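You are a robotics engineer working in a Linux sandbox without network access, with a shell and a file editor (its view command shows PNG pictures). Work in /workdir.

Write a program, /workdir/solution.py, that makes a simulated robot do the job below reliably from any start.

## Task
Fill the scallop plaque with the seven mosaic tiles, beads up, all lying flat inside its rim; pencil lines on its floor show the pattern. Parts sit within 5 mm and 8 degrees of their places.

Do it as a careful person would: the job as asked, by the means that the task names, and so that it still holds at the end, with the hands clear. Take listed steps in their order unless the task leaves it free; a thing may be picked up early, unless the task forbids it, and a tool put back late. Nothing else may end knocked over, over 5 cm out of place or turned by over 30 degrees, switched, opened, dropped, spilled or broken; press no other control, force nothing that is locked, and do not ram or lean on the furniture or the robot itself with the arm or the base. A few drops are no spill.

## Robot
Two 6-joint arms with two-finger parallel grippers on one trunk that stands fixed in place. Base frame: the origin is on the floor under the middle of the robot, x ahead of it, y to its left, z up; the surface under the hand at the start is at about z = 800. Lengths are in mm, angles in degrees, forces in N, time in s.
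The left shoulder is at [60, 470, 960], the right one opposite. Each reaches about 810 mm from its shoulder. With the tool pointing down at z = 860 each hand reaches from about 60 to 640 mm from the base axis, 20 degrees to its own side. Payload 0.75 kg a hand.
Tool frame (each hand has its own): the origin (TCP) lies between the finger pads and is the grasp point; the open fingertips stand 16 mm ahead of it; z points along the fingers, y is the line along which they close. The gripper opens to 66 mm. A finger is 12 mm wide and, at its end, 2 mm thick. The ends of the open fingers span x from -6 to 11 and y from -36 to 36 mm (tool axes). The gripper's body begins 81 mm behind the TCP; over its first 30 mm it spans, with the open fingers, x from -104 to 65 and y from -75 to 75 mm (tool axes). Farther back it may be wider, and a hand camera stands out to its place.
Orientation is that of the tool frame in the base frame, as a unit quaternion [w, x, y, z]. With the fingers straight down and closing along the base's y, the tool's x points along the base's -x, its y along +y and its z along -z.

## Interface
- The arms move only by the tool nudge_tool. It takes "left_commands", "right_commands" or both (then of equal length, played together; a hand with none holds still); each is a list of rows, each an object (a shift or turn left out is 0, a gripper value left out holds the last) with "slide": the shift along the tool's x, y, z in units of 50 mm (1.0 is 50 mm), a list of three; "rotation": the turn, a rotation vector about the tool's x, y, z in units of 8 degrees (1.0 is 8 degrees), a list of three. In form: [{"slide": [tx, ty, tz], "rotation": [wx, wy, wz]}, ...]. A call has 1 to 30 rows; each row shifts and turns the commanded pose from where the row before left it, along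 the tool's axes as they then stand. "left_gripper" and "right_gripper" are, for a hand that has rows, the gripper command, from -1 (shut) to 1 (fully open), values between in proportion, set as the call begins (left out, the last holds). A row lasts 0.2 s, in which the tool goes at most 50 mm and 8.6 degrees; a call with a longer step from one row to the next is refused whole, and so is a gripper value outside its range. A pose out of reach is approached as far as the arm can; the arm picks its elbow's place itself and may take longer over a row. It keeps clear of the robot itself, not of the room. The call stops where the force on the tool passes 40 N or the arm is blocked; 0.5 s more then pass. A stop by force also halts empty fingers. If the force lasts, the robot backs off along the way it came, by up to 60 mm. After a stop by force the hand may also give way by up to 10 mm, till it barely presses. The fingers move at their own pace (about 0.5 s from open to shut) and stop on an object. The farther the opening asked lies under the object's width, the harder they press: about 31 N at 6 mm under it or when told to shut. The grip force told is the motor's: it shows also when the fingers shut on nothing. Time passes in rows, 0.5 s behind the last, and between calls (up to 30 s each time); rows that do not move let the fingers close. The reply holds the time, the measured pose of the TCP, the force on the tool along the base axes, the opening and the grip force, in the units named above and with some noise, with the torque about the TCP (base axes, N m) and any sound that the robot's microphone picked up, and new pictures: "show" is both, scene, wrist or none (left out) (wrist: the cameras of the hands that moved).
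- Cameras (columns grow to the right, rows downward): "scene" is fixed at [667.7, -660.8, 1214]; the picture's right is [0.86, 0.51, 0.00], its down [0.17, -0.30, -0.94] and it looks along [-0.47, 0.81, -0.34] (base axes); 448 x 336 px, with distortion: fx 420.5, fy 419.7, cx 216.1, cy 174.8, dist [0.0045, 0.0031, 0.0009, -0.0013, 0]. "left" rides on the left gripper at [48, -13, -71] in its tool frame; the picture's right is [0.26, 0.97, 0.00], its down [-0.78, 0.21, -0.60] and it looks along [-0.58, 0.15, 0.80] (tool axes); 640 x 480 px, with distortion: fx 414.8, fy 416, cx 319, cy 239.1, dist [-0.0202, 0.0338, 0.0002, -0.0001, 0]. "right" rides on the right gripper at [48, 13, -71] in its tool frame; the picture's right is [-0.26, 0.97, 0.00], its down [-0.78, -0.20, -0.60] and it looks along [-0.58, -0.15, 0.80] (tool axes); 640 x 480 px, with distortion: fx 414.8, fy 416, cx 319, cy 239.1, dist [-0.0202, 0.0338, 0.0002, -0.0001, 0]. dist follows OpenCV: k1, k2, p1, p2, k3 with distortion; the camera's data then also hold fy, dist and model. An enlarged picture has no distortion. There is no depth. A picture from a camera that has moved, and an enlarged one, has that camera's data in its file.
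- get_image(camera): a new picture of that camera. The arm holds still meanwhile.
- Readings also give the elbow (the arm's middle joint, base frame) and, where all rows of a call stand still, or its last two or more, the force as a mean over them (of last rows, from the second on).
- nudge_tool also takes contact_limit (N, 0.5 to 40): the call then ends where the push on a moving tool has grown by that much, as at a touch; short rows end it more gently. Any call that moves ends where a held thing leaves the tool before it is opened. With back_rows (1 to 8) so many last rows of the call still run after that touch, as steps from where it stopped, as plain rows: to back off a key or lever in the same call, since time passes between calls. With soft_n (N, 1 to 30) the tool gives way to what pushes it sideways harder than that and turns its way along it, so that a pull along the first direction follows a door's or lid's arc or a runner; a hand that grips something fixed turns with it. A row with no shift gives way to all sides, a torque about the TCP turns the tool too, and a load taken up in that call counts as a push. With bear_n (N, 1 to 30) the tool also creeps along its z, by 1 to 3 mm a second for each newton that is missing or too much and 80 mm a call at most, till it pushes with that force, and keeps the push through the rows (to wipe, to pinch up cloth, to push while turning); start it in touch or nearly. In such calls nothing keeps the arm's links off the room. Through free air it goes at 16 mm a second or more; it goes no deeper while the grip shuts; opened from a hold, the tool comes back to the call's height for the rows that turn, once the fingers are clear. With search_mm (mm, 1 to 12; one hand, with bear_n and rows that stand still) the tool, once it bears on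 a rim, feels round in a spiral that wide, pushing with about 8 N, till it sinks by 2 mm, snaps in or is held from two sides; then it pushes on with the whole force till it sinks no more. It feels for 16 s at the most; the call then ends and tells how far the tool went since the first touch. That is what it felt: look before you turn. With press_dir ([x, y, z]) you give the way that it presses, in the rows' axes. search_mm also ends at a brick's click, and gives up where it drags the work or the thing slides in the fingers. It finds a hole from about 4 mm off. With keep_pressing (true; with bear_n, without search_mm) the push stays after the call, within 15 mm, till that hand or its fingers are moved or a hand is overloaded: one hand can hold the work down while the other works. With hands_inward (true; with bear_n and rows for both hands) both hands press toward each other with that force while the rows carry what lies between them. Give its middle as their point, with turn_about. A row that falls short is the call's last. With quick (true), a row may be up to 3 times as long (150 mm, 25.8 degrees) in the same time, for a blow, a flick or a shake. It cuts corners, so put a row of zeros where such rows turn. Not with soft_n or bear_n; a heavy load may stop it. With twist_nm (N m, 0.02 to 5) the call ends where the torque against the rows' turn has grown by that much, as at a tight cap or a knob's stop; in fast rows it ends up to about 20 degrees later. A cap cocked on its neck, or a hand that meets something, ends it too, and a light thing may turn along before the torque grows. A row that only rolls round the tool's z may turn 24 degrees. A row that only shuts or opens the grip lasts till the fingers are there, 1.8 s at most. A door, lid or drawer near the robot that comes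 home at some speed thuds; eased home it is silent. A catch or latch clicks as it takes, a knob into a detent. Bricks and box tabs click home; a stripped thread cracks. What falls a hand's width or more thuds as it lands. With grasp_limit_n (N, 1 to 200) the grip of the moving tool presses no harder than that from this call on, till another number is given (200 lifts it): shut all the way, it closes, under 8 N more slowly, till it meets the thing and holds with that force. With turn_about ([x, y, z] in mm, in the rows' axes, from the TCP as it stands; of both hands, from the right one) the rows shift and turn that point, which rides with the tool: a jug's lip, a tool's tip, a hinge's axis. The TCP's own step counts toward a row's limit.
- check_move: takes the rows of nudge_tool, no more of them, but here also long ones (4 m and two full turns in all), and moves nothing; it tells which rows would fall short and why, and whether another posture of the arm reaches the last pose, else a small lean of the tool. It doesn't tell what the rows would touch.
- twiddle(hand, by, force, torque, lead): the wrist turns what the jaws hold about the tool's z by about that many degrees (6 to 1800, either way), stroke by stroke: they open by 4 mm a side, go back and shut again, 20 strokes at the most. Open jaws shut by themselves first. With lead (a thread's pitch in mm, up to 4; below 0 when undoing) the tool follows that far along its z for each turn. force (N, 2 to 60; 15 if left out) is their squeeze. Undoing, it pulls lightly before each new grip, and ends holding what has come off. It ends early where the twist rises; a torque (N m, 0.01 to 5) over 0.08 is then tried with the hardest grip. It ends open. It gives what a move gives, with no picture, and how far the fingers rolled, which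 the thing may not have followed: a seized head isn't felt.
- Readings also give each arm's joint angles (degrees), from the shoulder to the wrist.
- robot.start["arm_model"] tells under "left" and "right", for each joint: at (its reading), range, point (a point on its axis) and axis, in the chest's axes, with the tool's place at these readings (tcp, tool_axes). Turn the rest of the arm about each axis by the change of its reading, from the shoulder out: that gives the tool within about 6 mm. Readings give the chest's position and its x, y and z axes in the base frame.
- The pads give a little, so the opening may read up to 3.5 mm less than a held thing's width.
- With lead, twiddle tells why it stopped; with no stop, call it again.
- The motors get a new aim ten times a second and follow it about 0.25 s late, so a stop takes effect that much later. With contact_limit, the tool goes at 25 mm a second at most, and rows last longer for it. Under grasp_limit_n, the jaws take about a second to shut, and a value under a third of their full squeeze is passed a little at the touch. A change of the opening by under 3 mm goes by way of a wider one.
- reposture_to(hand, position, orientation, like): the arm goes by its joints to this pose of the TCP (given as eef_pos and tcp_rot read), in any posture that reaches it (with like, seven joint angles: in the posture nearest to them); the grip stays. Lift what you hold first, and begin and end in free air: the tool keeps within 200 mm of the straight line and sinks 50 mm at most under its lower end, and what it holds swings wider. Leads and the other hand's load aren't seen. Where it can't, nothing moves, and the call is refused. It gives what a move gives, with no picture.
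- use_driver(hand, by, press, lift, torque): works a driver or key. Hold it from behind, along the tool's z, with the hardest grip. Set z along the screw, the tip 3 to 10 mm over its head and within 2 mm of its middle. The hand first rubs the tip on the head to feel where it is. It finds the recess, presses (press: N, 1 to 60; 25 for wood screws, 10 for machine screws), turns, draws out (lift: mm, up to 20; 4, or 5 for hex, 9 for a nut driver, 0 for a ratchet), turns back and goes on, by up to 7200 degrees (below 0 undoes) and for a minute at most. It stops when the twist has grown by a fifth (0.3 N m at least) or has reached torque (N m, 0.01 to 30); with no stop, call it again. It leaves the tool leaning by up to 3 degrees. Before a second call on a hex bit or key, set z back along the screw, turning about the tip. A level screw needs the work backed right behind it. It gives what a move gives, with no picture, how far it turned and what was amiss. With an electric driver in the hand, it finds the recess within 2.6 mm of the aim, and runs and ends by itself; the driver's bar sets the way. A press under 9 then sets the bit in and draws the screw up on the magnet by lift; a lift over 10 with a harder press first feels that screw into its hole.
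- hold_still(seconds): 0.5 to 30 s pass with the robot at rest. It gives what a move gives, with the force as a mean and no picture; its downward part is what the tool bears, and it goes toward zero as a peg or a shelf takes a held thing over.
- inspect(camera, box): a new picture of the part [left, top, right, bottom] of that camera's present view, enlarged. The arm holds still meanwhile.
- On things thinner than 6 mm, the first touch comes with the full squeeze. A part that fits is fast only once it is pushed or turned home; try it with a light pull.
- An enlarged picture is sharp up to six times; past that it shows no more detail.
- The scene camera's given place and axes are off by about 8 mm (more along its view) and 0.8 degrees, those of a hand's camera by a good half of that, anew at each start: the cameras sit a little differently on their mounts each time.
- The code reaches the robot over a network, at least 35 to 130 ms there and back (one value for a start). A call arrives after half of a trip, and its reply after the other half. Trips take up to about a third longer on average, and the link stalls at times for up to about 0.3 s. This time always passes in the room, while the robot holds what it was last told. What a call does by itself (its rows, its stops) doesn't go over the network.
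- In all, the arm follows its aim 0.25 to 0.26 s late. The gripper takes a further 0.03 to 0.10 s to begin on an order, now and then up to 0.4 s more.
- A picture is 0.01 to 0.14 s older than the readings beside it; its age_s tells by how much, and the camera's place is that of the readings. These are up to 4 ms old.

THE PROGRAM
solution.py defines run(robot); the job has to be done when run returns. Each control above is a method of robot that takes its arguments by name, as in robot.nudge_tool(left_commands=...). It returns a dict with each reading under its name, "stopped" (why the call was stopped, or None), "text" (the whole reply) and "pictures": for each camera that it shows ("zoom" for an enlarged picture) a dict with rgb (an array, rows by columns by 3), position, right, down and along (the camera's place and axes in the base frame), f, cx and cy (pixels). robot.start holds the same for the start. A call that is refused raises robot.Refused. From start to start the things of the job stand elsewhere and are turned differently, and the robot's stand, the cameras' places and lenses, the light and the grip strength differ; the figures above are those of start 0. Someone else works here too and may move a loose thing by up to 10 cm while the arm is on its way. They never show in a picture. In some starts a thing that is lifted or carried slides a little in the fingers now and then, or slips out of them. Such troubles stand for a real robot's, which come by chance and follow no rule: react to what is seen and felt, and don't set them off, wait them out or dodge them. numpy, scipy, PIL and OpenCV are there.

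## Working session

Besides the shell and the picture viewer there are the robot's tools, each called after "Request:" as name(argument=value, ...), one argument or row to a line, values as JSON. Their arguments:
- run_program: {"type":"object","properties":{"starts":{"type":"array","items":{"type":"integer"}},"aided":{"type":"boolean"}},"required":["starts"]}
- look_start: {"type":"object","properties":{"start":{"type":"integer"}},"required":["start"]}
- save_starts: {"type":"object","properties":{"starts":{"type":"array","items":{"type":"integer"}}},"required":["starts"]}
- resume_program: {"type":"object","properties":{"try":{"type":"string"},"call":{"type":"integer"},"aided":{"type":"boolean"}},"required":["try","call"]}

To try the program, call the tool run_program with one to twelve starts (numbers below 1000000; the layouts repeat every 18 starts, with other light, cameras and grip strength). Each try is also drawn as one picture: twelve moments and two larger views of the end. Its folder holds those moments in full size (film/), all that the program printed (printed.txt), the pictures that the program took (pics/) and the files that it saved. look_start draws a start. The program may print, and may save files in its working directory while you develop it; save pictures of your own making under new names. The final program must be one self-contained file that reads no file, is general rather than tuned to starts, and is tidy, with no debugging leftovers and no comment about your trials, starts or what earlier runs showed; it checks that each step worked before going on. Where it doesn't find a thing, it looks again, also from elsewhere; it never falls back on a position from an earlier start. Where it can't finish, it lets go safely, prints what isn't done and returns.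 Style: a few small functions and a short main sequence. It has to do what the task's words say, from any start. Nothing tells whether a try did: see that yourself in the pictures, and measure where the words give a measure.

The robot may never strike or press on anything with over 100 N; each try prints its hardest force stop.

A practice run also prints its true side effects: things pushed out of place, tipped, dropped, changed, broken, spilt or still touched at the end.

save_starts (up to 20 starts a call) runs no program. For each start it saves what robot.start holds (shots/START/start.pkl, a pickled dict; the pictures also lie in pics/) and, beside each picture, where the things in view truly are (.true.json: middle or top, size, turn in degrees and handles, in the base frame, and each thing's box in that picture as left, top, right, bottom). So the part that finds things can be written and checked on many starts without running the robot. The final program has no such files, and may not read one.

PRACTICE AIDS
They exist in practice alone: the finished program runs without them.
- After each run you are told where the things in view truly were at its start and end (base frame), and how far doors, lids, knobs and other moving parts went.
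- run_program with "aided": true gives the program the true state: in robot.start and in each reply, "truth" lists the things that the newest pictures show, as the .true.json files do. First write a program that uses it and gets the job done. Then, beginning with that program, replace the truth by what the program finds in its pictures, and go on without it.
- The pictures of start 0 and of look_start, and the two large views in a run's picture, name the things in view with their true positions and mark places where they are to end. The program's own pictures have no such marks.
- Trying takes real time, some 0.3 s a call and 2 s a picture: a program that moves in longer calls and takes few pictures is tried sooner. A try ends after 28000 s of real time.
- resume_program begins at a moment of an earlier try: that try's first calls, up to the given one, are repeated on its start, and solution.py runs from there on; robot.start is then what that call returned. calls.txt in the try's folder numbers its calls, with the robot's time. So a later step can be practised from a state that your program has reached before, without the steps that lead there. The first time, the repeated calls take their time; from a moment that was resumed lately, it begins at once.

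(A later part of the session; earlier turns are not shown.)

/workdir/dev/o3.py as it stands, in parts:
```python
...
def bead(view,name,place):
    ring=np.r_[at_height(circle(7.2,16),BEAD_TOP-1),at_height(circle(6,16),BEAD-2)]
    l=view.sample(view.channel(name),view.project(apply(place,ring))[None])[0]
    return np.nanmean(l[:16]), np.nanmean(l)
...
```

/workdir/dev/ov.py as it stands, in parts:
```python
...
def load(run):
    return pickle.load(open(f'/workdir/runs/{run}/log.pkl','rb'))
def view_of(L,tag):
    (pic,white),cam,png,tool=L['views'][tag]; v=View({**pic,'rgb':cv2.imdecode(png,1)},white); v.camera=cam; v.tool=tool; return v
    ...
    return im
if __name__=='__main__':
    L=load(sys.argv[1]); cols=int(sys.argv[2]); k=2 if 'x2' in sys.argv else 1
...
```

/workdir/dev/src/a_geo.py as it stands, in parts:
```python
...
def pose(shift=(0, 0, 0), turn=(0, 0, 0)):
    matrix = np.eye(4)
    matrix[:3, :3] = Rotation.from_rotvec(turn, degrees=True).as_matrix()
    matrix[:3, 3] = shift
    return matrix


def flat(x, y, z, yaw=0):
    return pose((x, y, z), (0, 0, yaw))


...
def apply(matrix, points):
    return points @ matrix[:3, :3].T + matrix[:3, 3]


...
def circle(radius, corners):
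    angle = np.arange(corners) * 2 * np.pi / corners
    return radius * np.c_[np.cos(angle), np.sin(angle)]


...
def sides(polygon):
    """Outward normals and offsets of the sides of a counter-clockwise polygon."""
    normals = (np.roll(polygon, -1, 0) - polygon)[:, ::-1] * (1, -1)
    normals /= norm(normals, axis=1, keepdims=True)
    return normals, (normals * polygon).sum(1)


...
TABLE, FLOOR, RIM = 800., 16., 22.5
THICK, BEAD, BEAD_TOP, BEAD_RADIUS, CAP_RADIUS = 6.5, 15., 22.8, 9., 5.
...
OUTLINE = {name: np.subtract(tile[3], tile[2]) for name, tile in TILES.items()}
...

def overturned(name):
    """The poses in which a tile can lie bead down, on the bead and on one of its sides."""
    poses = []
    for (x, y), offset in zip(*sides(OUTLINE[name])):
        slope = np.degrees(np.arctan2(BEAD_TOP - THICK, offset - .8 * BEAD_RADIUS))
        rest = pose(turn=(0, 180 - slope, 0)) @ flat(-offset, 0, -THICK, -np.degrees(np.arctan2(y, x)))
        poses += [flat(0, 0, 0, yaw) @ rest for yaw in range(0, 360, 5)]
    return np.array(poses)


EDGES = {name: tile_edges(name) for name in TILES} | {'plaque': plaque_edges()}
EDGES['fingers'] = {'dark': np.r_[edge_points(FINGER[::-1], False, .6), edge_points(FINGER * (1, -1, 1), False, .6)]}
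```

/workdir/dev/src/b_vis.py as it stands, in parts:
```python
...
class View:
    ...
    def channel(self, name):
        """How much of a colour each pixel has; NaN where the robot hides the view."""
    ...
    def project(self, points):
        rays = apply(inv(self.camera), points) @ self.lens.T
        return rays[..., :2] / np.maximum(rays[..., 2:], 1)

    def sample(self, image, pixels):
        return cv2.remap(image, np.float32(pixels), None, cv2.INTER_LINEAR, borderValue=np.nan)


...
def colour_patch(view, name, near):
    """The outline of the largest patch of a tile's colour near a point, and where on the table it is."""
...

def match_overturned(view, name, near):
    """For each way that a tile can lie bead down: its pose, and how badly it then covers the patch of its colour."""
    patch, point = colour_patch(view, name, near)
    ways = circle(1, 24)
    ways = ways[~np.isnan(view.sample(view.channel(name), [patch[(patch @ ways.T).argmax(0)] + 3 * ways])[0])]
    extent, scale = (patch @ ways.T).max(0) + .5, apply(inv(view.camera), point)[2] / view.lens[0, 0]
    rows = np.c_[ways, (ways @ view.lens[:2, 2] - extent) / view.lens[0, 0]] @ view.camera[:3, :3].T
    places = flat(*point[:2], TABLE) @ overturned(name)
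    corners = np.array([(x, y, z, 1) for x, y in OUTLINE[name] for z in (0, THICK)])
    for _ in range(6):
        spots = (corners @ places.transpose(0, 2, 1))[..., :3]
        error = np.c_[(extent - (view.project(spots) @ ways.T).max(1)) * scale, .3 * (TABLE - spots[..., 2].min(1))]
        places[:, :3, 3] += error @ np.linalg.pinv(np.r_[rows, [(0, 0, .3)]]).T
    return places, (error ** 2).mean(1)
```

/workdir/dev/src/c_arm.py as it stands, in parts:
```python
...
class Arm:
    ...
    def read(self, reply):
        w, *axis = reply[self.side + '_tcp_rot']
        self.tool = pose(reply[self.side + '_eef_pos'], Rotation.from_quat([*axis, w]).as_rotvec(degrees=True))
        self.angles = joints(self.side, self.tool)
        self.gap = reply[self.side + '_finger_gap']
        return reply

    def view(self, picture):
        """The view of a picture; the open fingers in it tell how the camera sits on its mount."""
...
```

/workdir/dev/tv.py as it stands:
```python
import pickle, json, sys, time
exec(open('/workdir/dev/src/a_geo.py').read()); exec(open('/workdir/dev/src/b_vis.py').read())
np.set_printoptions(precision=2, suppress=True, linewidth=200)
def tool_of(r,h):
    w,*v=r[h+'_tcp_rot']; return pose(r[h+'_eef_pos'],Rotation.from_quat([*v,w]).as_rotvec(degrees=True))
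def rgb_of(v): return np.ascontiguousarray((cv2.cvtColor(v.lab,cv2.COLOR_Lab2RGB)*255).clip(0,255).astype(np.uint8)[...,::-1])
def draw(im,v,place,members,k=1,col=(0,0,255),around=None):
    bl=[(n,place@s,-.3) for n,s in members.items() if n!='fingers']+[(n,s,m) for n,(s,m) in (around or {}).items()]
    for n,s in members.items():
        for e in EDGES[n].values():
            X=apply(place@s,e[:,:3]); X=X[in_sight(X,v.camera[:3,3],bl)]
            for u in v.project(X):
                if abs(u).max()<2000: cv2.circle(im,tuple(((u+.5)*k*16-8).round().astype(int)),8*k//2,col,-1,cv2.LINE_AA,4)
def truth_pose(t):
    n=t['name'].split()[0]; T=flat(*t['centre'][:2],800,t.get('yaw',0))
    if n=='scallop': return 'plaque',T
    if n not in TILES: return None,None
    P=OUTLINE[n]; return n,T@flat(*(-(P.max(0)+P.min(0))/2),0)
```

```bash
cd /workdir; for s in 1 4; do echo == $s; grep "TURN\|OVER\|RIGHTING\|SETBACK\|DROP\|grip 0\|grip 50" runs/019_start$s/trace.txt | awk '/TURN/{p=1} /DROP/{p=0; print} p' | grep -v "not where" | cut -c1-130; done
```

```text
== 1
[30 52] DROP yellow [544.2 206.3 898.1]
[49 85] TURN yellow
[52 92]  OVER yellow [ 529.7  183.2  843.4 -145. ] len 60 side 2 rms [1.4]
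[54 96]  OVER yellow [552.5 194.1 827.6 -10. ] len 38 side 3 rms [1.9 0.7]
[56 102]  OVER yellow [563.1 225.2 823.    0. ] len 38 side 0 rms [1.7 1.4 1.8]
[56 102] SETBACK an overturned tile is out of reach
[71 128] TURN yellow
[73 130]  OVER yellow [ 531.   182.5  841.5 -145. ] len 60 side 2 rms [1.5]
[75 135]  OVER yellow [552.1 193.8 827.8 -10. ] len 38 side 3 rms [1.8 0.7]
[77 137]  OVER yellow [552.9 194.1 827.4 -10. ] len 38 side 3 rms [1.8 0.7 0.8]
[77 137] SETBACK an overturned tile is out of reach
[92 159]       grip 0 16.7
[126 208]       grip 0 16.7
[131 216] DROP teal [543.8 195.7 900.7]
[169 279] DROP teal [497.3 114.  906.5]
[187 311] TURN teal
[189 314]  OVER teal [547.5  45.2 832.9 120. ] len 49 side 1 rms [1.1]
[191 318]  OVER teal [560.4  40.4 853.4 120. ] len 49 side 1 rms [1.1 1.8]
[193 321]  OVER teal [555.6  43.6 835.4 120. ] len 49 side 1 rms [1.1 1.8 1. ]
[193 321] RIGHTING ('left', 35, -90, 180)
[195 324]  OVER teal [557.4  44.7 837.6 120. ] len 49 side 1 rms [1.1 1.8 1.  0.7]
[197 326]  OVER teal [558.4  45.6 839.3 120. ] len 49 side 1 rms [1.1 1.8 1.  0.7 0.7]
[203 333]       grip 0 7.0
[210 347]       grip 50 50.3
[240 389]       grip 0 16.7
[275 436]       grip 0 16.7
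[318 485]       grip 0 16.7
[323 493] DROP blue [534.8 205.  892.9]
[342 524] TURN blue
[345 531]  OVER blue [ 535.7  178.7  808.4 -165. ] len 44 side 0 rms [2.9]
[347 533]  OVER blue [ 531.7  180.2  811.6 -160. ] len 44 side 0 rms [2.9 2.5]
[349 535]  OVER blue [ 533.4  187.   818.4 -160. ] len 44 side 0 rms [2.9 2.5 1.9]
[349 535] RIGHTING ('left', 35, 90, 150)
[351 538] SETBACK the blue tile does not lie bead down
[364 560] TURN blue
[366 564]  OVER blue [ 531.1  187.   816.3 -165. ] len 44 side 0 rms [2.1]
[368 567]  OVER blue [ 531.8  180.1  811.8 -165. ] len 44 side 0 rms [2.1 2.7]
[370 572]  OVER blue [ 523.1  193.8  833.  -160. ] len 44 side 0 rms [2.2 2.6 1.9]
[370 572] RIGHTING ('left', 35, 90, 150)
[372 579] SETBACK the blue tile does not lie bead down
[386 594]       grip 0 16.7
[391 602] DROP purple [542.8 219.3 901.7]
[429 659] DROP purple [542.5 215.1 900.1]
[508 754] DROP orange [459.5  99.4 901.4]
[526 784] TURN orange
[528 788]  OVER orange [ 477.6   31.   833.5 -135. ] len 54 side 3 rms [1.2]
[530 790]  OVER orange [ 479.3   35.6  838.9 -135. ] len 54 side 3 rms [1.2 0.8]
[532 794]  OVER orange [ 475.7   46.   832.  -135. ] len 54 side 3 rms [1.2 0.8 1.1]
[532 794] RIGHTING ('right', 35, -90, 180)
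[535 806]  OVER orange [ 479.5   41.2  838.1 -140. ] len 54 side 3 rms [1.3 1.2 1.3 1.2]
[537 808]  OVER orange [ 481.6   40.3  835.8 -140. ] len 54 side 3 rms [1.3 1.2 1.3 1.2 1.4]
[543 815]       grip 0 7.0
[550 828]       grip 50 49.6
[581 876]       grip 0 16.7
[624 924]       grip 0 16.7
[629 932] DROP green [383.3 248.2 903.7]
[647 959] TURN green
[649 963]  OVER green [386.1 241.5 849.7 -60. ] len 51 side 4 rms [1.4]
[651 965]  OVER green [390.7 243.8 848.7 -60. ] len 51 side 4 rms [1.4 1.2]
[653 968]  OVER green [387.5 245.8 846.3 -60. ] len 51 side 4 rms [1.4 1.2 1.1]
[653 968] RIGHTING ('left', 35, 90, 180)
[655 972]  OVER green [389.2 246.  845.1 -60. ] len 51 side 4 rms [1.4 1.2 1.1 1.6]
[657 974]  OVER green [389.6 245.  846.9 -60. ] len 51 side 4 rms [1.4 1.2 1.1 1.6 1.5]
[663 981]       grip 0 0.0
[663 981] SETBACK the fingers missed the edge of the green tile
[666 983]       grip 50 49.6
[696 1026]       grip 0 16.7
[739 1075]       grip 0 16.7
[744 1086] DROP pink [489.1 284.1 895.7]
[830 1243] DROP pink [470.3 294.7 897.6]
[848 1271] TURN pink
[850 1274]  OVER pink [458.5 331.2 831.3 -90. ] len 47 side 0 rms [0.9]
[852 1280]  OVER pink [470.4 333.2 835.3 -90. ] len 47 side 0 rms [0.9 0.7]
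[854 1285]  OVER pink [463.8 333.5 833.2 -90. ] len 47 side 0 rms [0.9 0.7 0.7]
[854 1285] RIGHTING ('left', 35, 90, 180)
[856 1289]  OVER pink [462.8 338.7 835.3 -90. ] len 47 side 0 rms [0.9 0.7 0.7 1. ]
[858 1291]  OVER pink [463.9 340.  835.2 -90. ] len 47 side 0 rms [0.9 0.7 0.7 1.  1. ]
[864 1298]       grip 0 7.0
[871 1311]       grip 50 50.3
[901 1353]       grip 0 16.7
[945 1412]       grip 0 16.7
[980 1458]       grip 0 16.7
== 4
[32 54] DROP yellow [370.7  -3.  899.5]
[68 128] TURN yellow
[70 132]  OVER yellow [447.    7.5 815.9   0. ] len 60 side 2 rms [1.8]
[72 137]  OVER yellow [443.9   3.  856.8  -5. ] len 60 side 2 rms [2.1 1.8]
[74 143]  OVER yellow [436.5  15.3 835.8  85. ] len 59 side 1 rms [2.4 1.6 2.7]
[74 143] RIGHTING ('left', 35, -90, 180)
[77 151] SETBACK the yellow tile does not lie bead down
[93 185] TURN yellow
[95 187]  OVER yellow [429.   26.9 777.4   0. ] len 38 side 0 rms [3.]
[97 189]  OVER yellow [398.1 -39.3 844.9 -95. ] len 59 side 4 rms [3.  2.3]
[99 194]  OVER yellow [407.5 -28.9 855.5 -95. ] len 59 side 4 rms [3.  2.3 1.9]
[99 194] RIGHTING ('right', 35, 90, 180)
[101 198] SETBACK the yellow tile does not lie bead down
[115 214]       grip 0 16.8
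[150 265]       grip 0 16.8
[155 272] DROP teal [401.4  48.3 896.3]
[215 382] DROP teal [398.7  47.8 896.6]
[236 426] TURN teal
[238 430]  OVER teal [465.5  14.9 838.1 -10. ] len 59 side 4 rms [2.5]
[240 432]  OVER teal [441.7  60.5 836.8  90. ] len 53 side 3 rms [3.  2.4]
[243 441]  OVER teal [472.9   9.1 818.7 -80. ] len 60 side 0 rms [3.  3.  1.8]
[243 441] RIGHTING ('right', 35, 90, 150)
[246 449] SETBACK the teal tile does not lie bead down
[262 482] TURN teal
[264 486]  OVER teal [470.4   5.2 820.8 -75. ] len 60 side 0 rms [1.4]
[266 488]  OVER teal [472.   11.6 819.9 -80. ] len 60 side 0 rms [1.7 1.9]
[268 494]  OVER teal [467.3  15.6 849.4 -80. ] len 60 side 0 rms [1.7 1.9 2.5]
[268 494] RIGHTING ('right', 35, 90, 150)
[271 502] SETBACK the teal tile does not lie bead down
[286 523]       grip 0 16.8
[291 532] DROP blue [332.9 169.3 896.3]
[312 577] TURN blue
[315 585]  OVER blue [337.4 241.8 858.4  35. ] len 63 side 4 rms [1.6]
[317 588]  OVER blue [338.9 243.4 857.2  40. ] len 63 side 4 rms [2.  1.5]
[319 593]  OVER blue [340.4 249.5 866.7  40. ] len 63 side 4 rms [2.  1.5 2.6]
[319 593] RIGHTING ('left', 35, -90, 180)
[321 597] SETBACK the blue tile does not lie bead down
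[334 620] TURN blue
[336 624]  OVER blue [ 307.5  205.5  843.4 -125. ] len 61 side 1 rms [2.]
[338 626]  OVER blue [339.  243.  860.3  40. ] len 63 side 4 rms [2.4 1.7]
[340 628]  OVER blue [338.7 245.1 858.9  40. ] len 63 side 4 rms [2.4 1.7 1.7]
[340 628] RIGHTING ('left', 35, -90, 180)
[342 631] SETBACK the blue tile does not lie bead down
[357 651]       grip 0 16.8
[393 703]       grip 0 16.8
[398 711] DROP purple [386.4  19.3 900.1]
[438 780] DROP purple [330.5 170.3 899.7]
[458 817] TURN purple
[460 822]  OVER purple [341.3 193.2 836.3  65. ] len 45 side 2 rms [0.6]
[462 824]  OVER purple [346.7 195.5 838.1  65. ] len 45 side 2 rms [0.6 0.5]
[465 832]  OVER purple [345.4 200.  832.5  65. ] len 45 side 2 rms [0.6 0.5 0.5]
[465 832] RIGHTING ('left', 35, -90, 180)
[467 837]  OVER purple [353.8 194.6 838.7  65. ] len 45 side 2 rms [0.6 0.5 0.5 0.4]
[469 839]  OVER purple [354.6 195.4 839.1  65. ] len 45 side 2 rms [0.6 0.5 0.5 0.4 0.5]
[475 847]       grip 0 7.2
[482 860]       grip 50 50.4
[516 920]       grip 0 16.8
[559 970]       grip 0 16.8
[564 979] DROP orange [343.2 -11.9 901.7]
[582 1009] TURN orange
[584 1013]  OVER orange [ 302.2  -38.3  812.2 -115. ] len 47 side 4 rms [2.1]
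[586 1017]  OVER orange [ 304.8  -45.7  796.  -115. ] len 47 side 4 rms [2.1 2.7]
[588 1021]  OVER orange [318.   -2.4 862.6  65. ] len 54 side 3 rms [2.4 3.  1.7]
[588 1021] RIGHTING ('left', 35, -90, 210)
[590 1027] SETBACK the orange tile does not lie bead down
[619 1077]       grip 0 16.8
[663 1130]       grip 0 16.8
[711 1185]       grip 0 16.8
[716 1193] DROP green [404.2  53.1 899.6]
[737 1236] TURN green
[739 1240]  OVER green [385.9  66.  835.2 175. ] len 51 side 1 rms [1.2]
[742 1248]  OVER green [385.8  61.5 840.5 175. ] len 51 side 1 rms [1.2 0.8]
[744 1253]  OVER green [384.7  59.2 838.5 175. ] len 51 side 1 rms [1.2 0.8 1. ]
[744 1253] RIGHTING ('left', 35, 90, 150)
[746 1259]  OVER green [387.6  69.1 834.8 175. ] len 51 side 1 rms [1.2 0.8 1.  0.9]
[748 1261]  OVER green [388.4  69.6 836.4 175. ] len 51 side 1 rms [1.2 0.8 1.  0.9 0.5]
[754 1268]       grip 0 0.0
[754 1268] SETBACK the fingers missed the edge of the green tile
[757 1271]       grip 50 49.2
[787 1317]       grip 0 16.8
[830 1364]       grip 0 16.8
[835 1373] DROP pink [405.4  65.5 894.6]
[873 1440] DROP pink [385.  141.5 895. ]
```

```bash
cd /workdir/dev; cat > o5.py <<'E'
from ov import *
import re
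def crop(run,calls,n=200):
    L=load(run); txt=open(f'/workdir/runs/{run}/trace.txt').read(); ims=[]
    for c in calls:
        m=[m for m in re.finditer(r'\[(\d+) \d+\]  OVER (\w+) \[(.*?)\]',txt) if int(m[1])<=c][-1]; p=np.array(m[3].split(),float)[:3]
        t=[t for t in L['views'] if t[0]>=c][0]; v=view_of(L,t)
        try: patch,pt=colour_patch(v,m[2],p); u=patch.mean(0)
        except Setback: u=v.project(p[None])[0]; patch=np.zeros((0,2),int)
        h=int(62*415/norm(v.camera[:3,3]-p)); im=rgb_of(v); im[patch[::3,1],patch[::3,0]]=0
        im=cv2.resize(cv2.getRectSubPix(im,(2*h,2*h),tuple(u)),(n,n),interpolation=cv2.INTER_CUBIC); cv2.putText(im,str(t[0]),(2,14),0,.5,(0,0,255),1); ims.append(im)
    return ims
if __name__=='__main__':
    ims=crop('019_start1',[52,54,56,345,347,349,351,649,657])+crop('019_start4',[70,72,74,77,97,99,238,240,243,264,266,268,315,317,319,584,586,588,739,742,744,746,748])
    cv2.imwrite('v.png',np.vstack([np.hstack(ims[i:i+8]) for i in range(0,32,8)]))
E
python o5.py
```

```text
(no output)
```

View /workdir/dev/v.png

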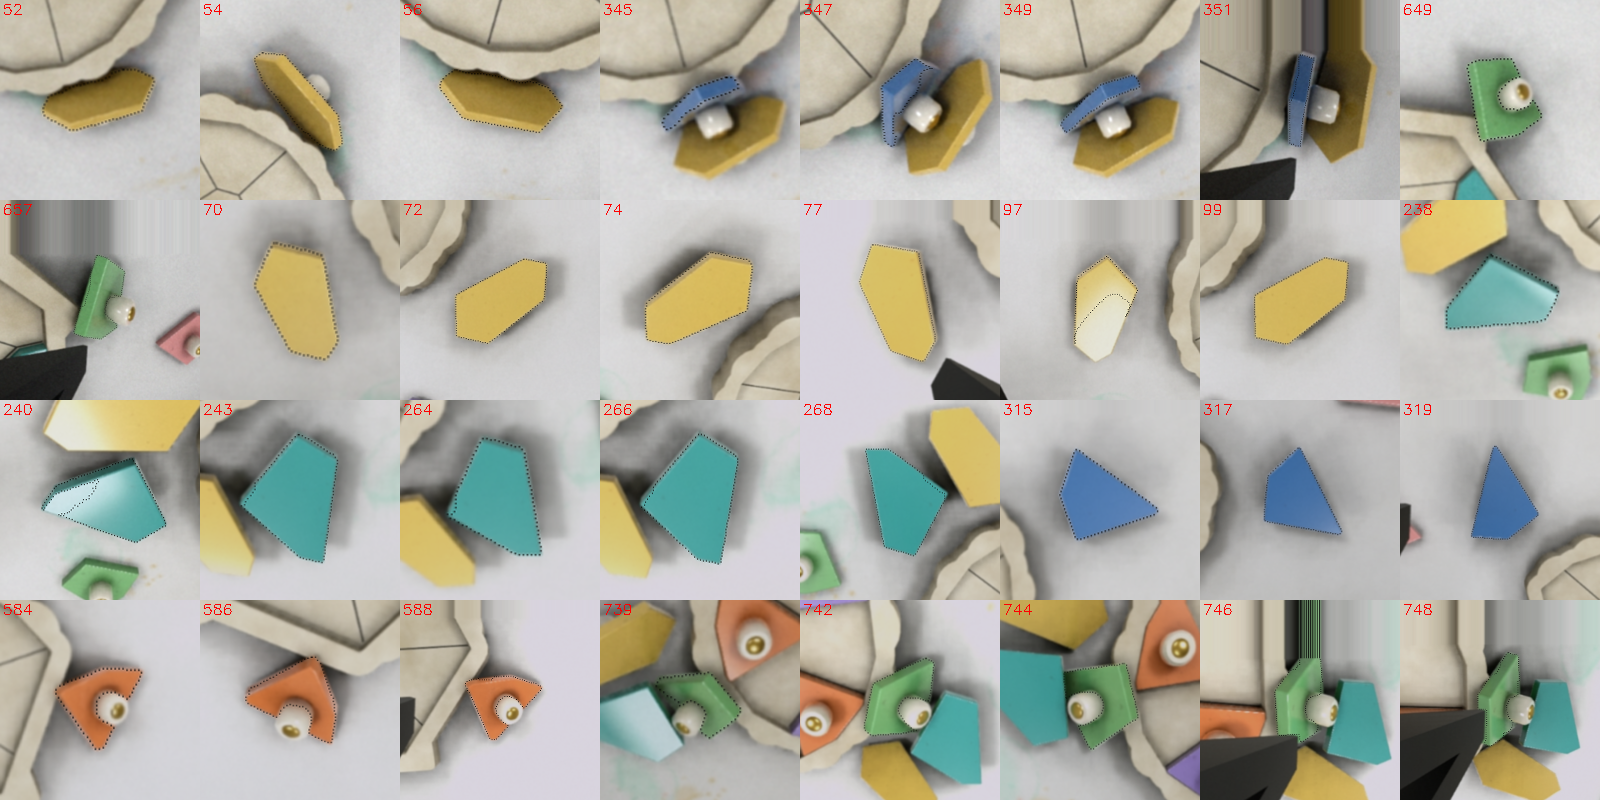

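```bash
cd /workdir/dev; python - <<'E'
a=open('src/a_geo.py').read()
old=a[a.index("def overturned(name):"):a.index("EDGES = {name")]
a=a.replace(old,'''def askew_poses(name):
    """How a dropped tile may lie, one side lowest: propped up, on edge, bead down, or level on its bead."""
    rests = []
    for (x, y), offset in zip(*sides(OUTLINE[name])):
        bead_down = 180 - np.degrees(np.arctan2(BEAD_TOP - THICK, offset - .8 * BEAD_RADIUS))
        for slope in 25, 35, 45, 60, 75, 90, 105, bead_down, 179.9:
            rests.append(pose(turn=(0, slope, 0)) @ flat(0, 0, 0, -np.degrees(np.arctan2(y, x))))
    return np.concatenate([flat(0, 0, 0, yaw) @ np.array(rests) for yaw in range(0, 360, 5)])


''')
open('src/a_geo.py','w').write(a)
s=open('src/b_vis.py').read()
s=s[:s.index("def match_overturned")]+'''def match_askew(view, name, near):
    """The poses of a tile lying askew that cover the patch of its colour, and how badly each does."""
    patch, point = colour_patch(view, name, near)
    ways = circle(1, 24)
    ways = ways[~np.isnan(view.sample(view.channel(name), [patch[(patch @ ways.T).argmax(0)] + 3 * ways])[0])]
    extent, scale = (patch @ ways.T).max(0) + .5, apply(inv(view.camera), point)[2] / view.lens[0, 0]
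    rows = np.c_[ways, (ways @ view.lens[:2, 2] - extent) / view.lens[0, 0]] @ view.camera[:3, :3].T
    corners = np.array([(0, 0, 10, 1), (0, 0, BEAD_TOP, 1), *((x, y, z, 1) for x, y in OUTLINE[name] for z in (0, THICK))])
    places = flat(*point) @ askew_poses(name)
    for _ in range(5):
        spots = (corners @ places.transpose(0, 2, 1))[..., :3]
        pixels = view.project(spots)
        error = np.c_[(extent - (pixels[:, 2:] @ ways.T).max(1)) * scale, .3 * (TABLE - spots[..., 2].min(1))]
        places[:, :3, 3] += error @ np.linalg.pinv(np.r_[rows, [(0, 0, .3)]]).T
    facing = places[:, :3, 2] @ (view.camera[:3, 3] - point) / norm(view.camera[:3, 3] - point)
    coloured = view.sample(view.channel(name), pixels[None, :, 0])[0] > .5
    return places, np.minimum((error ** 2).mean(1) + 4 * np.where(coloured, facing > .3, facing < -.4), 9)
'''
open('src/b_vis.py','w').write(s)
E
cat > o6.py <<'E'
from ov import *
import re
for run in sys.argv[1:]:
    L=load(run); txt=open(f'/workdir/runs/{run}/trace.txt').read()
    for part in txt.split('TURN')[1:]:
        ms=list(re.finditer(r'\[(\d+) \d+\]  OVER (\w+) \[(.*?)\]',part)); tot=0; out=[]; M=[]
        for m in ms:
            t=[t for t in L['views'] if t[0]>=int(m[1])][0]; v=view_of(L,t)
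            P,c=match_askew(v,m[2],np.array(m[3].split(),float)[:3]); tot=tot+c; M.append(c); j=tot.argmin()
            out.append('%d: %3.0f/%4.0f z%.0f'%(t[0],np.degrees(np.arccos(P[j][2,2])),np.degrees(np.arctan2(P[j][1,2],P[j][0,2])),P[j][2,3]))
            if len(M)==3:
                far=(P[:,:3,2]@P[j][:3,2])<.9; s3='tot %.1f next %.1f n %d'%(tot[j],tot[far].min(),(tot<tot[j]+1.5).sum())
        print(ms[0][2],*out,np.sqrt(np.array(M)[:,j]).round(1),s3,sep=' | ')
E
python o6.py 019_start1 019_start4
```

```text
yellow | 52: 105/   0 z818 | 54: 122/ -10 z812 | 56: 105/  -5 z815 | [1.2 2.2 1.2] | tot 7.7 next 14.7 n 4
yellow | 73: 105/  -5 z817 | 75: 122/ -10 z812 | 77: 122/ -10 z812 | [1.8 0.7 0.8] | tot 4.5 next 14.4 n 1
teal | 189:  60/ -55 z811 | 191:  60/ -55 z805 | 193:  60/ -55 z826 | 195: 124/ 120 z814 | 197: 124/ 120 z816 | [1.1 1.8 1.  0.7 0.7] | tot 4.8 next 5.4 n 3
blue | 345: 105/-170 z822 | 347:  75/  20 z818 | 349:  75/  20 z821 | [1.5 1.3 1. ] | tot 5.0 next 6.4 n 2
blue | 366:  75/  20 z819 | 368:  75/  20 z817 | 370:  75/  20 z824 | [1.1 1.4 1.2] | tot 4.5 next 10.4 n 1
orange | 528: 105/   5 z820 | 530: 127/-135 z813 | 532: 127/-135 z806 | 535: 127/-140 z812 | 537: 127/-140 z810 | [1.3 1.2 1.3 1.2 1.4] | tot 3.3 next 15.8 n 2
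green | 649:  45/ 120 z818 | 651:  45/ 120 z818 | 653:  45/ 120 z816 | 655:  45/ 120 z818 | 657:  45/ 120 z816 | [0.8 0.6 0.6 0.8 0.9] | tot 1.2 next 4.4 n 2
pink | 850: 131/ -90 z814 | 852: 131/ -90 z818 | 854: 131/ -90 z816 | 856: 131/ -90 z818 | 858: 131/ -90 z818 | [0.9 0.7 0.7 1.  1. ] | tot 1.8 next 19.5 n 2
yellow | 70: 180/-100 z816 | 72: 180/ 180 z825 | 74: 180/ 180 z824 | [0.6 0.2 0.3] | tot 0.5 next 15.4 n 7
yellow | 95:  90/  95 z813 | 97:  25/  70 z815 | 99: 145/ -95 z842 | [3.  2.3 1.9] | tot 17.9 next 18.1 n 11
teal | 238: 180/  80 z814 | 240: 180/  80 z824 | 243: 180/-145 z820 | [0.8 0.6 1. ] | tot 2.0 next 20.1 n 5
teal | 264: 180/  85 z821 | 266: 180/  85 z818 | 268: 180/  85 z822 | [0.6 0.6 0.5] | tot 0.9 next 12.9 n 5
blue | 315: 180/  80 z820 | 317: 180/  40 z821 | 319: 180/  40 z819 | [0.5 0.3 0.4] | tot 0.5 next 13.1 n 5
blue | 336: 180/  80 z822 | 338: 180/  40 z822 | 340: 180/  40 z821 | [0.5 0.3 0.3] | tot 0.4 next 11.4 n 5
purple | 460: 126/  65 z817 | 462: 126/  65 z819 | 465: 126/  65 z813 | 467: 126/  65 z820 | 469: 126/  65 z820 | [0.6 0.5 0.5 0.4 0.5] | tot 0.9 next 13.3 n 1
orange | 584:  35/-120 z808 | 586:  35/-120 z810 | 588:  35/-120 z807 | [0.7 1.  0.6] | tot 1.8 next 12.7 n 2
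green | 739:  45/  -5 z814 | 742:  45/  -5 z815 | 744:  45/  -5 z815 | 746:  45/  -5 z813 | 748:  45/  -5 z812 | [0.7 0.4 0.5 1.1 0.6] | tot 0.9 next 3.1 n 1
```

```bash
cd /workdir/dev; ls; wc -l src/*; cat build.sh
```

```text
ba.py
ba_plaque.py
ba_tiles.py
ba_tiles2.py
base.py
build.sh
c1.py
c2.py
c3.py
c4.py
c5.py
c6.py
c7.py
c8.py
c9.py
cells.py
col.py
core.py
crop.py
fing.py
geo.py
gl1.py
good_0825.py
good_0956.py
h1.py
h2.pkl
h2.py
h3.py
id1.py
id2.py
js.py
js2.py
m0.png
m1.png
m2.png
m3.png
m4.png
m5.png
mg.py
miss.py
mont.py
o1.py
o2.py
o3.py
o4.py
o5.py
o6.py
old
outl.py
ov.py
over.pkl
plaque_ba.pkl
rh.py
rim_stack.npy
scale.py
src
t1.py
t2.py
t3.py
t4.py
t5.py
tb.py
tb2.py
tiles_ba.pkl
track0.py
tv.py
v.png
v2.png
w1.py
  158 src/a_geo.py
  218 src/b_vis.py
  279 src/c_arm.py
  384 src/d_job.py
   21 src/x_drop.py
   26 src/x_flip.py
   44 src/x_gl.py
   46 src/x_id.py
   28 src/x_w.py
   62 src/z_dbg.py
 1266 total
cd /workdir/dev/src; cat a_geo.py b_vis.py c_arm.py d_job.py > ../core.py
if [ "$1" = final ]; then cp ../core.py /workdir/solution.py; else cat ../core.py $1 z_dbg.py > /workdir/solution.py; fi
```

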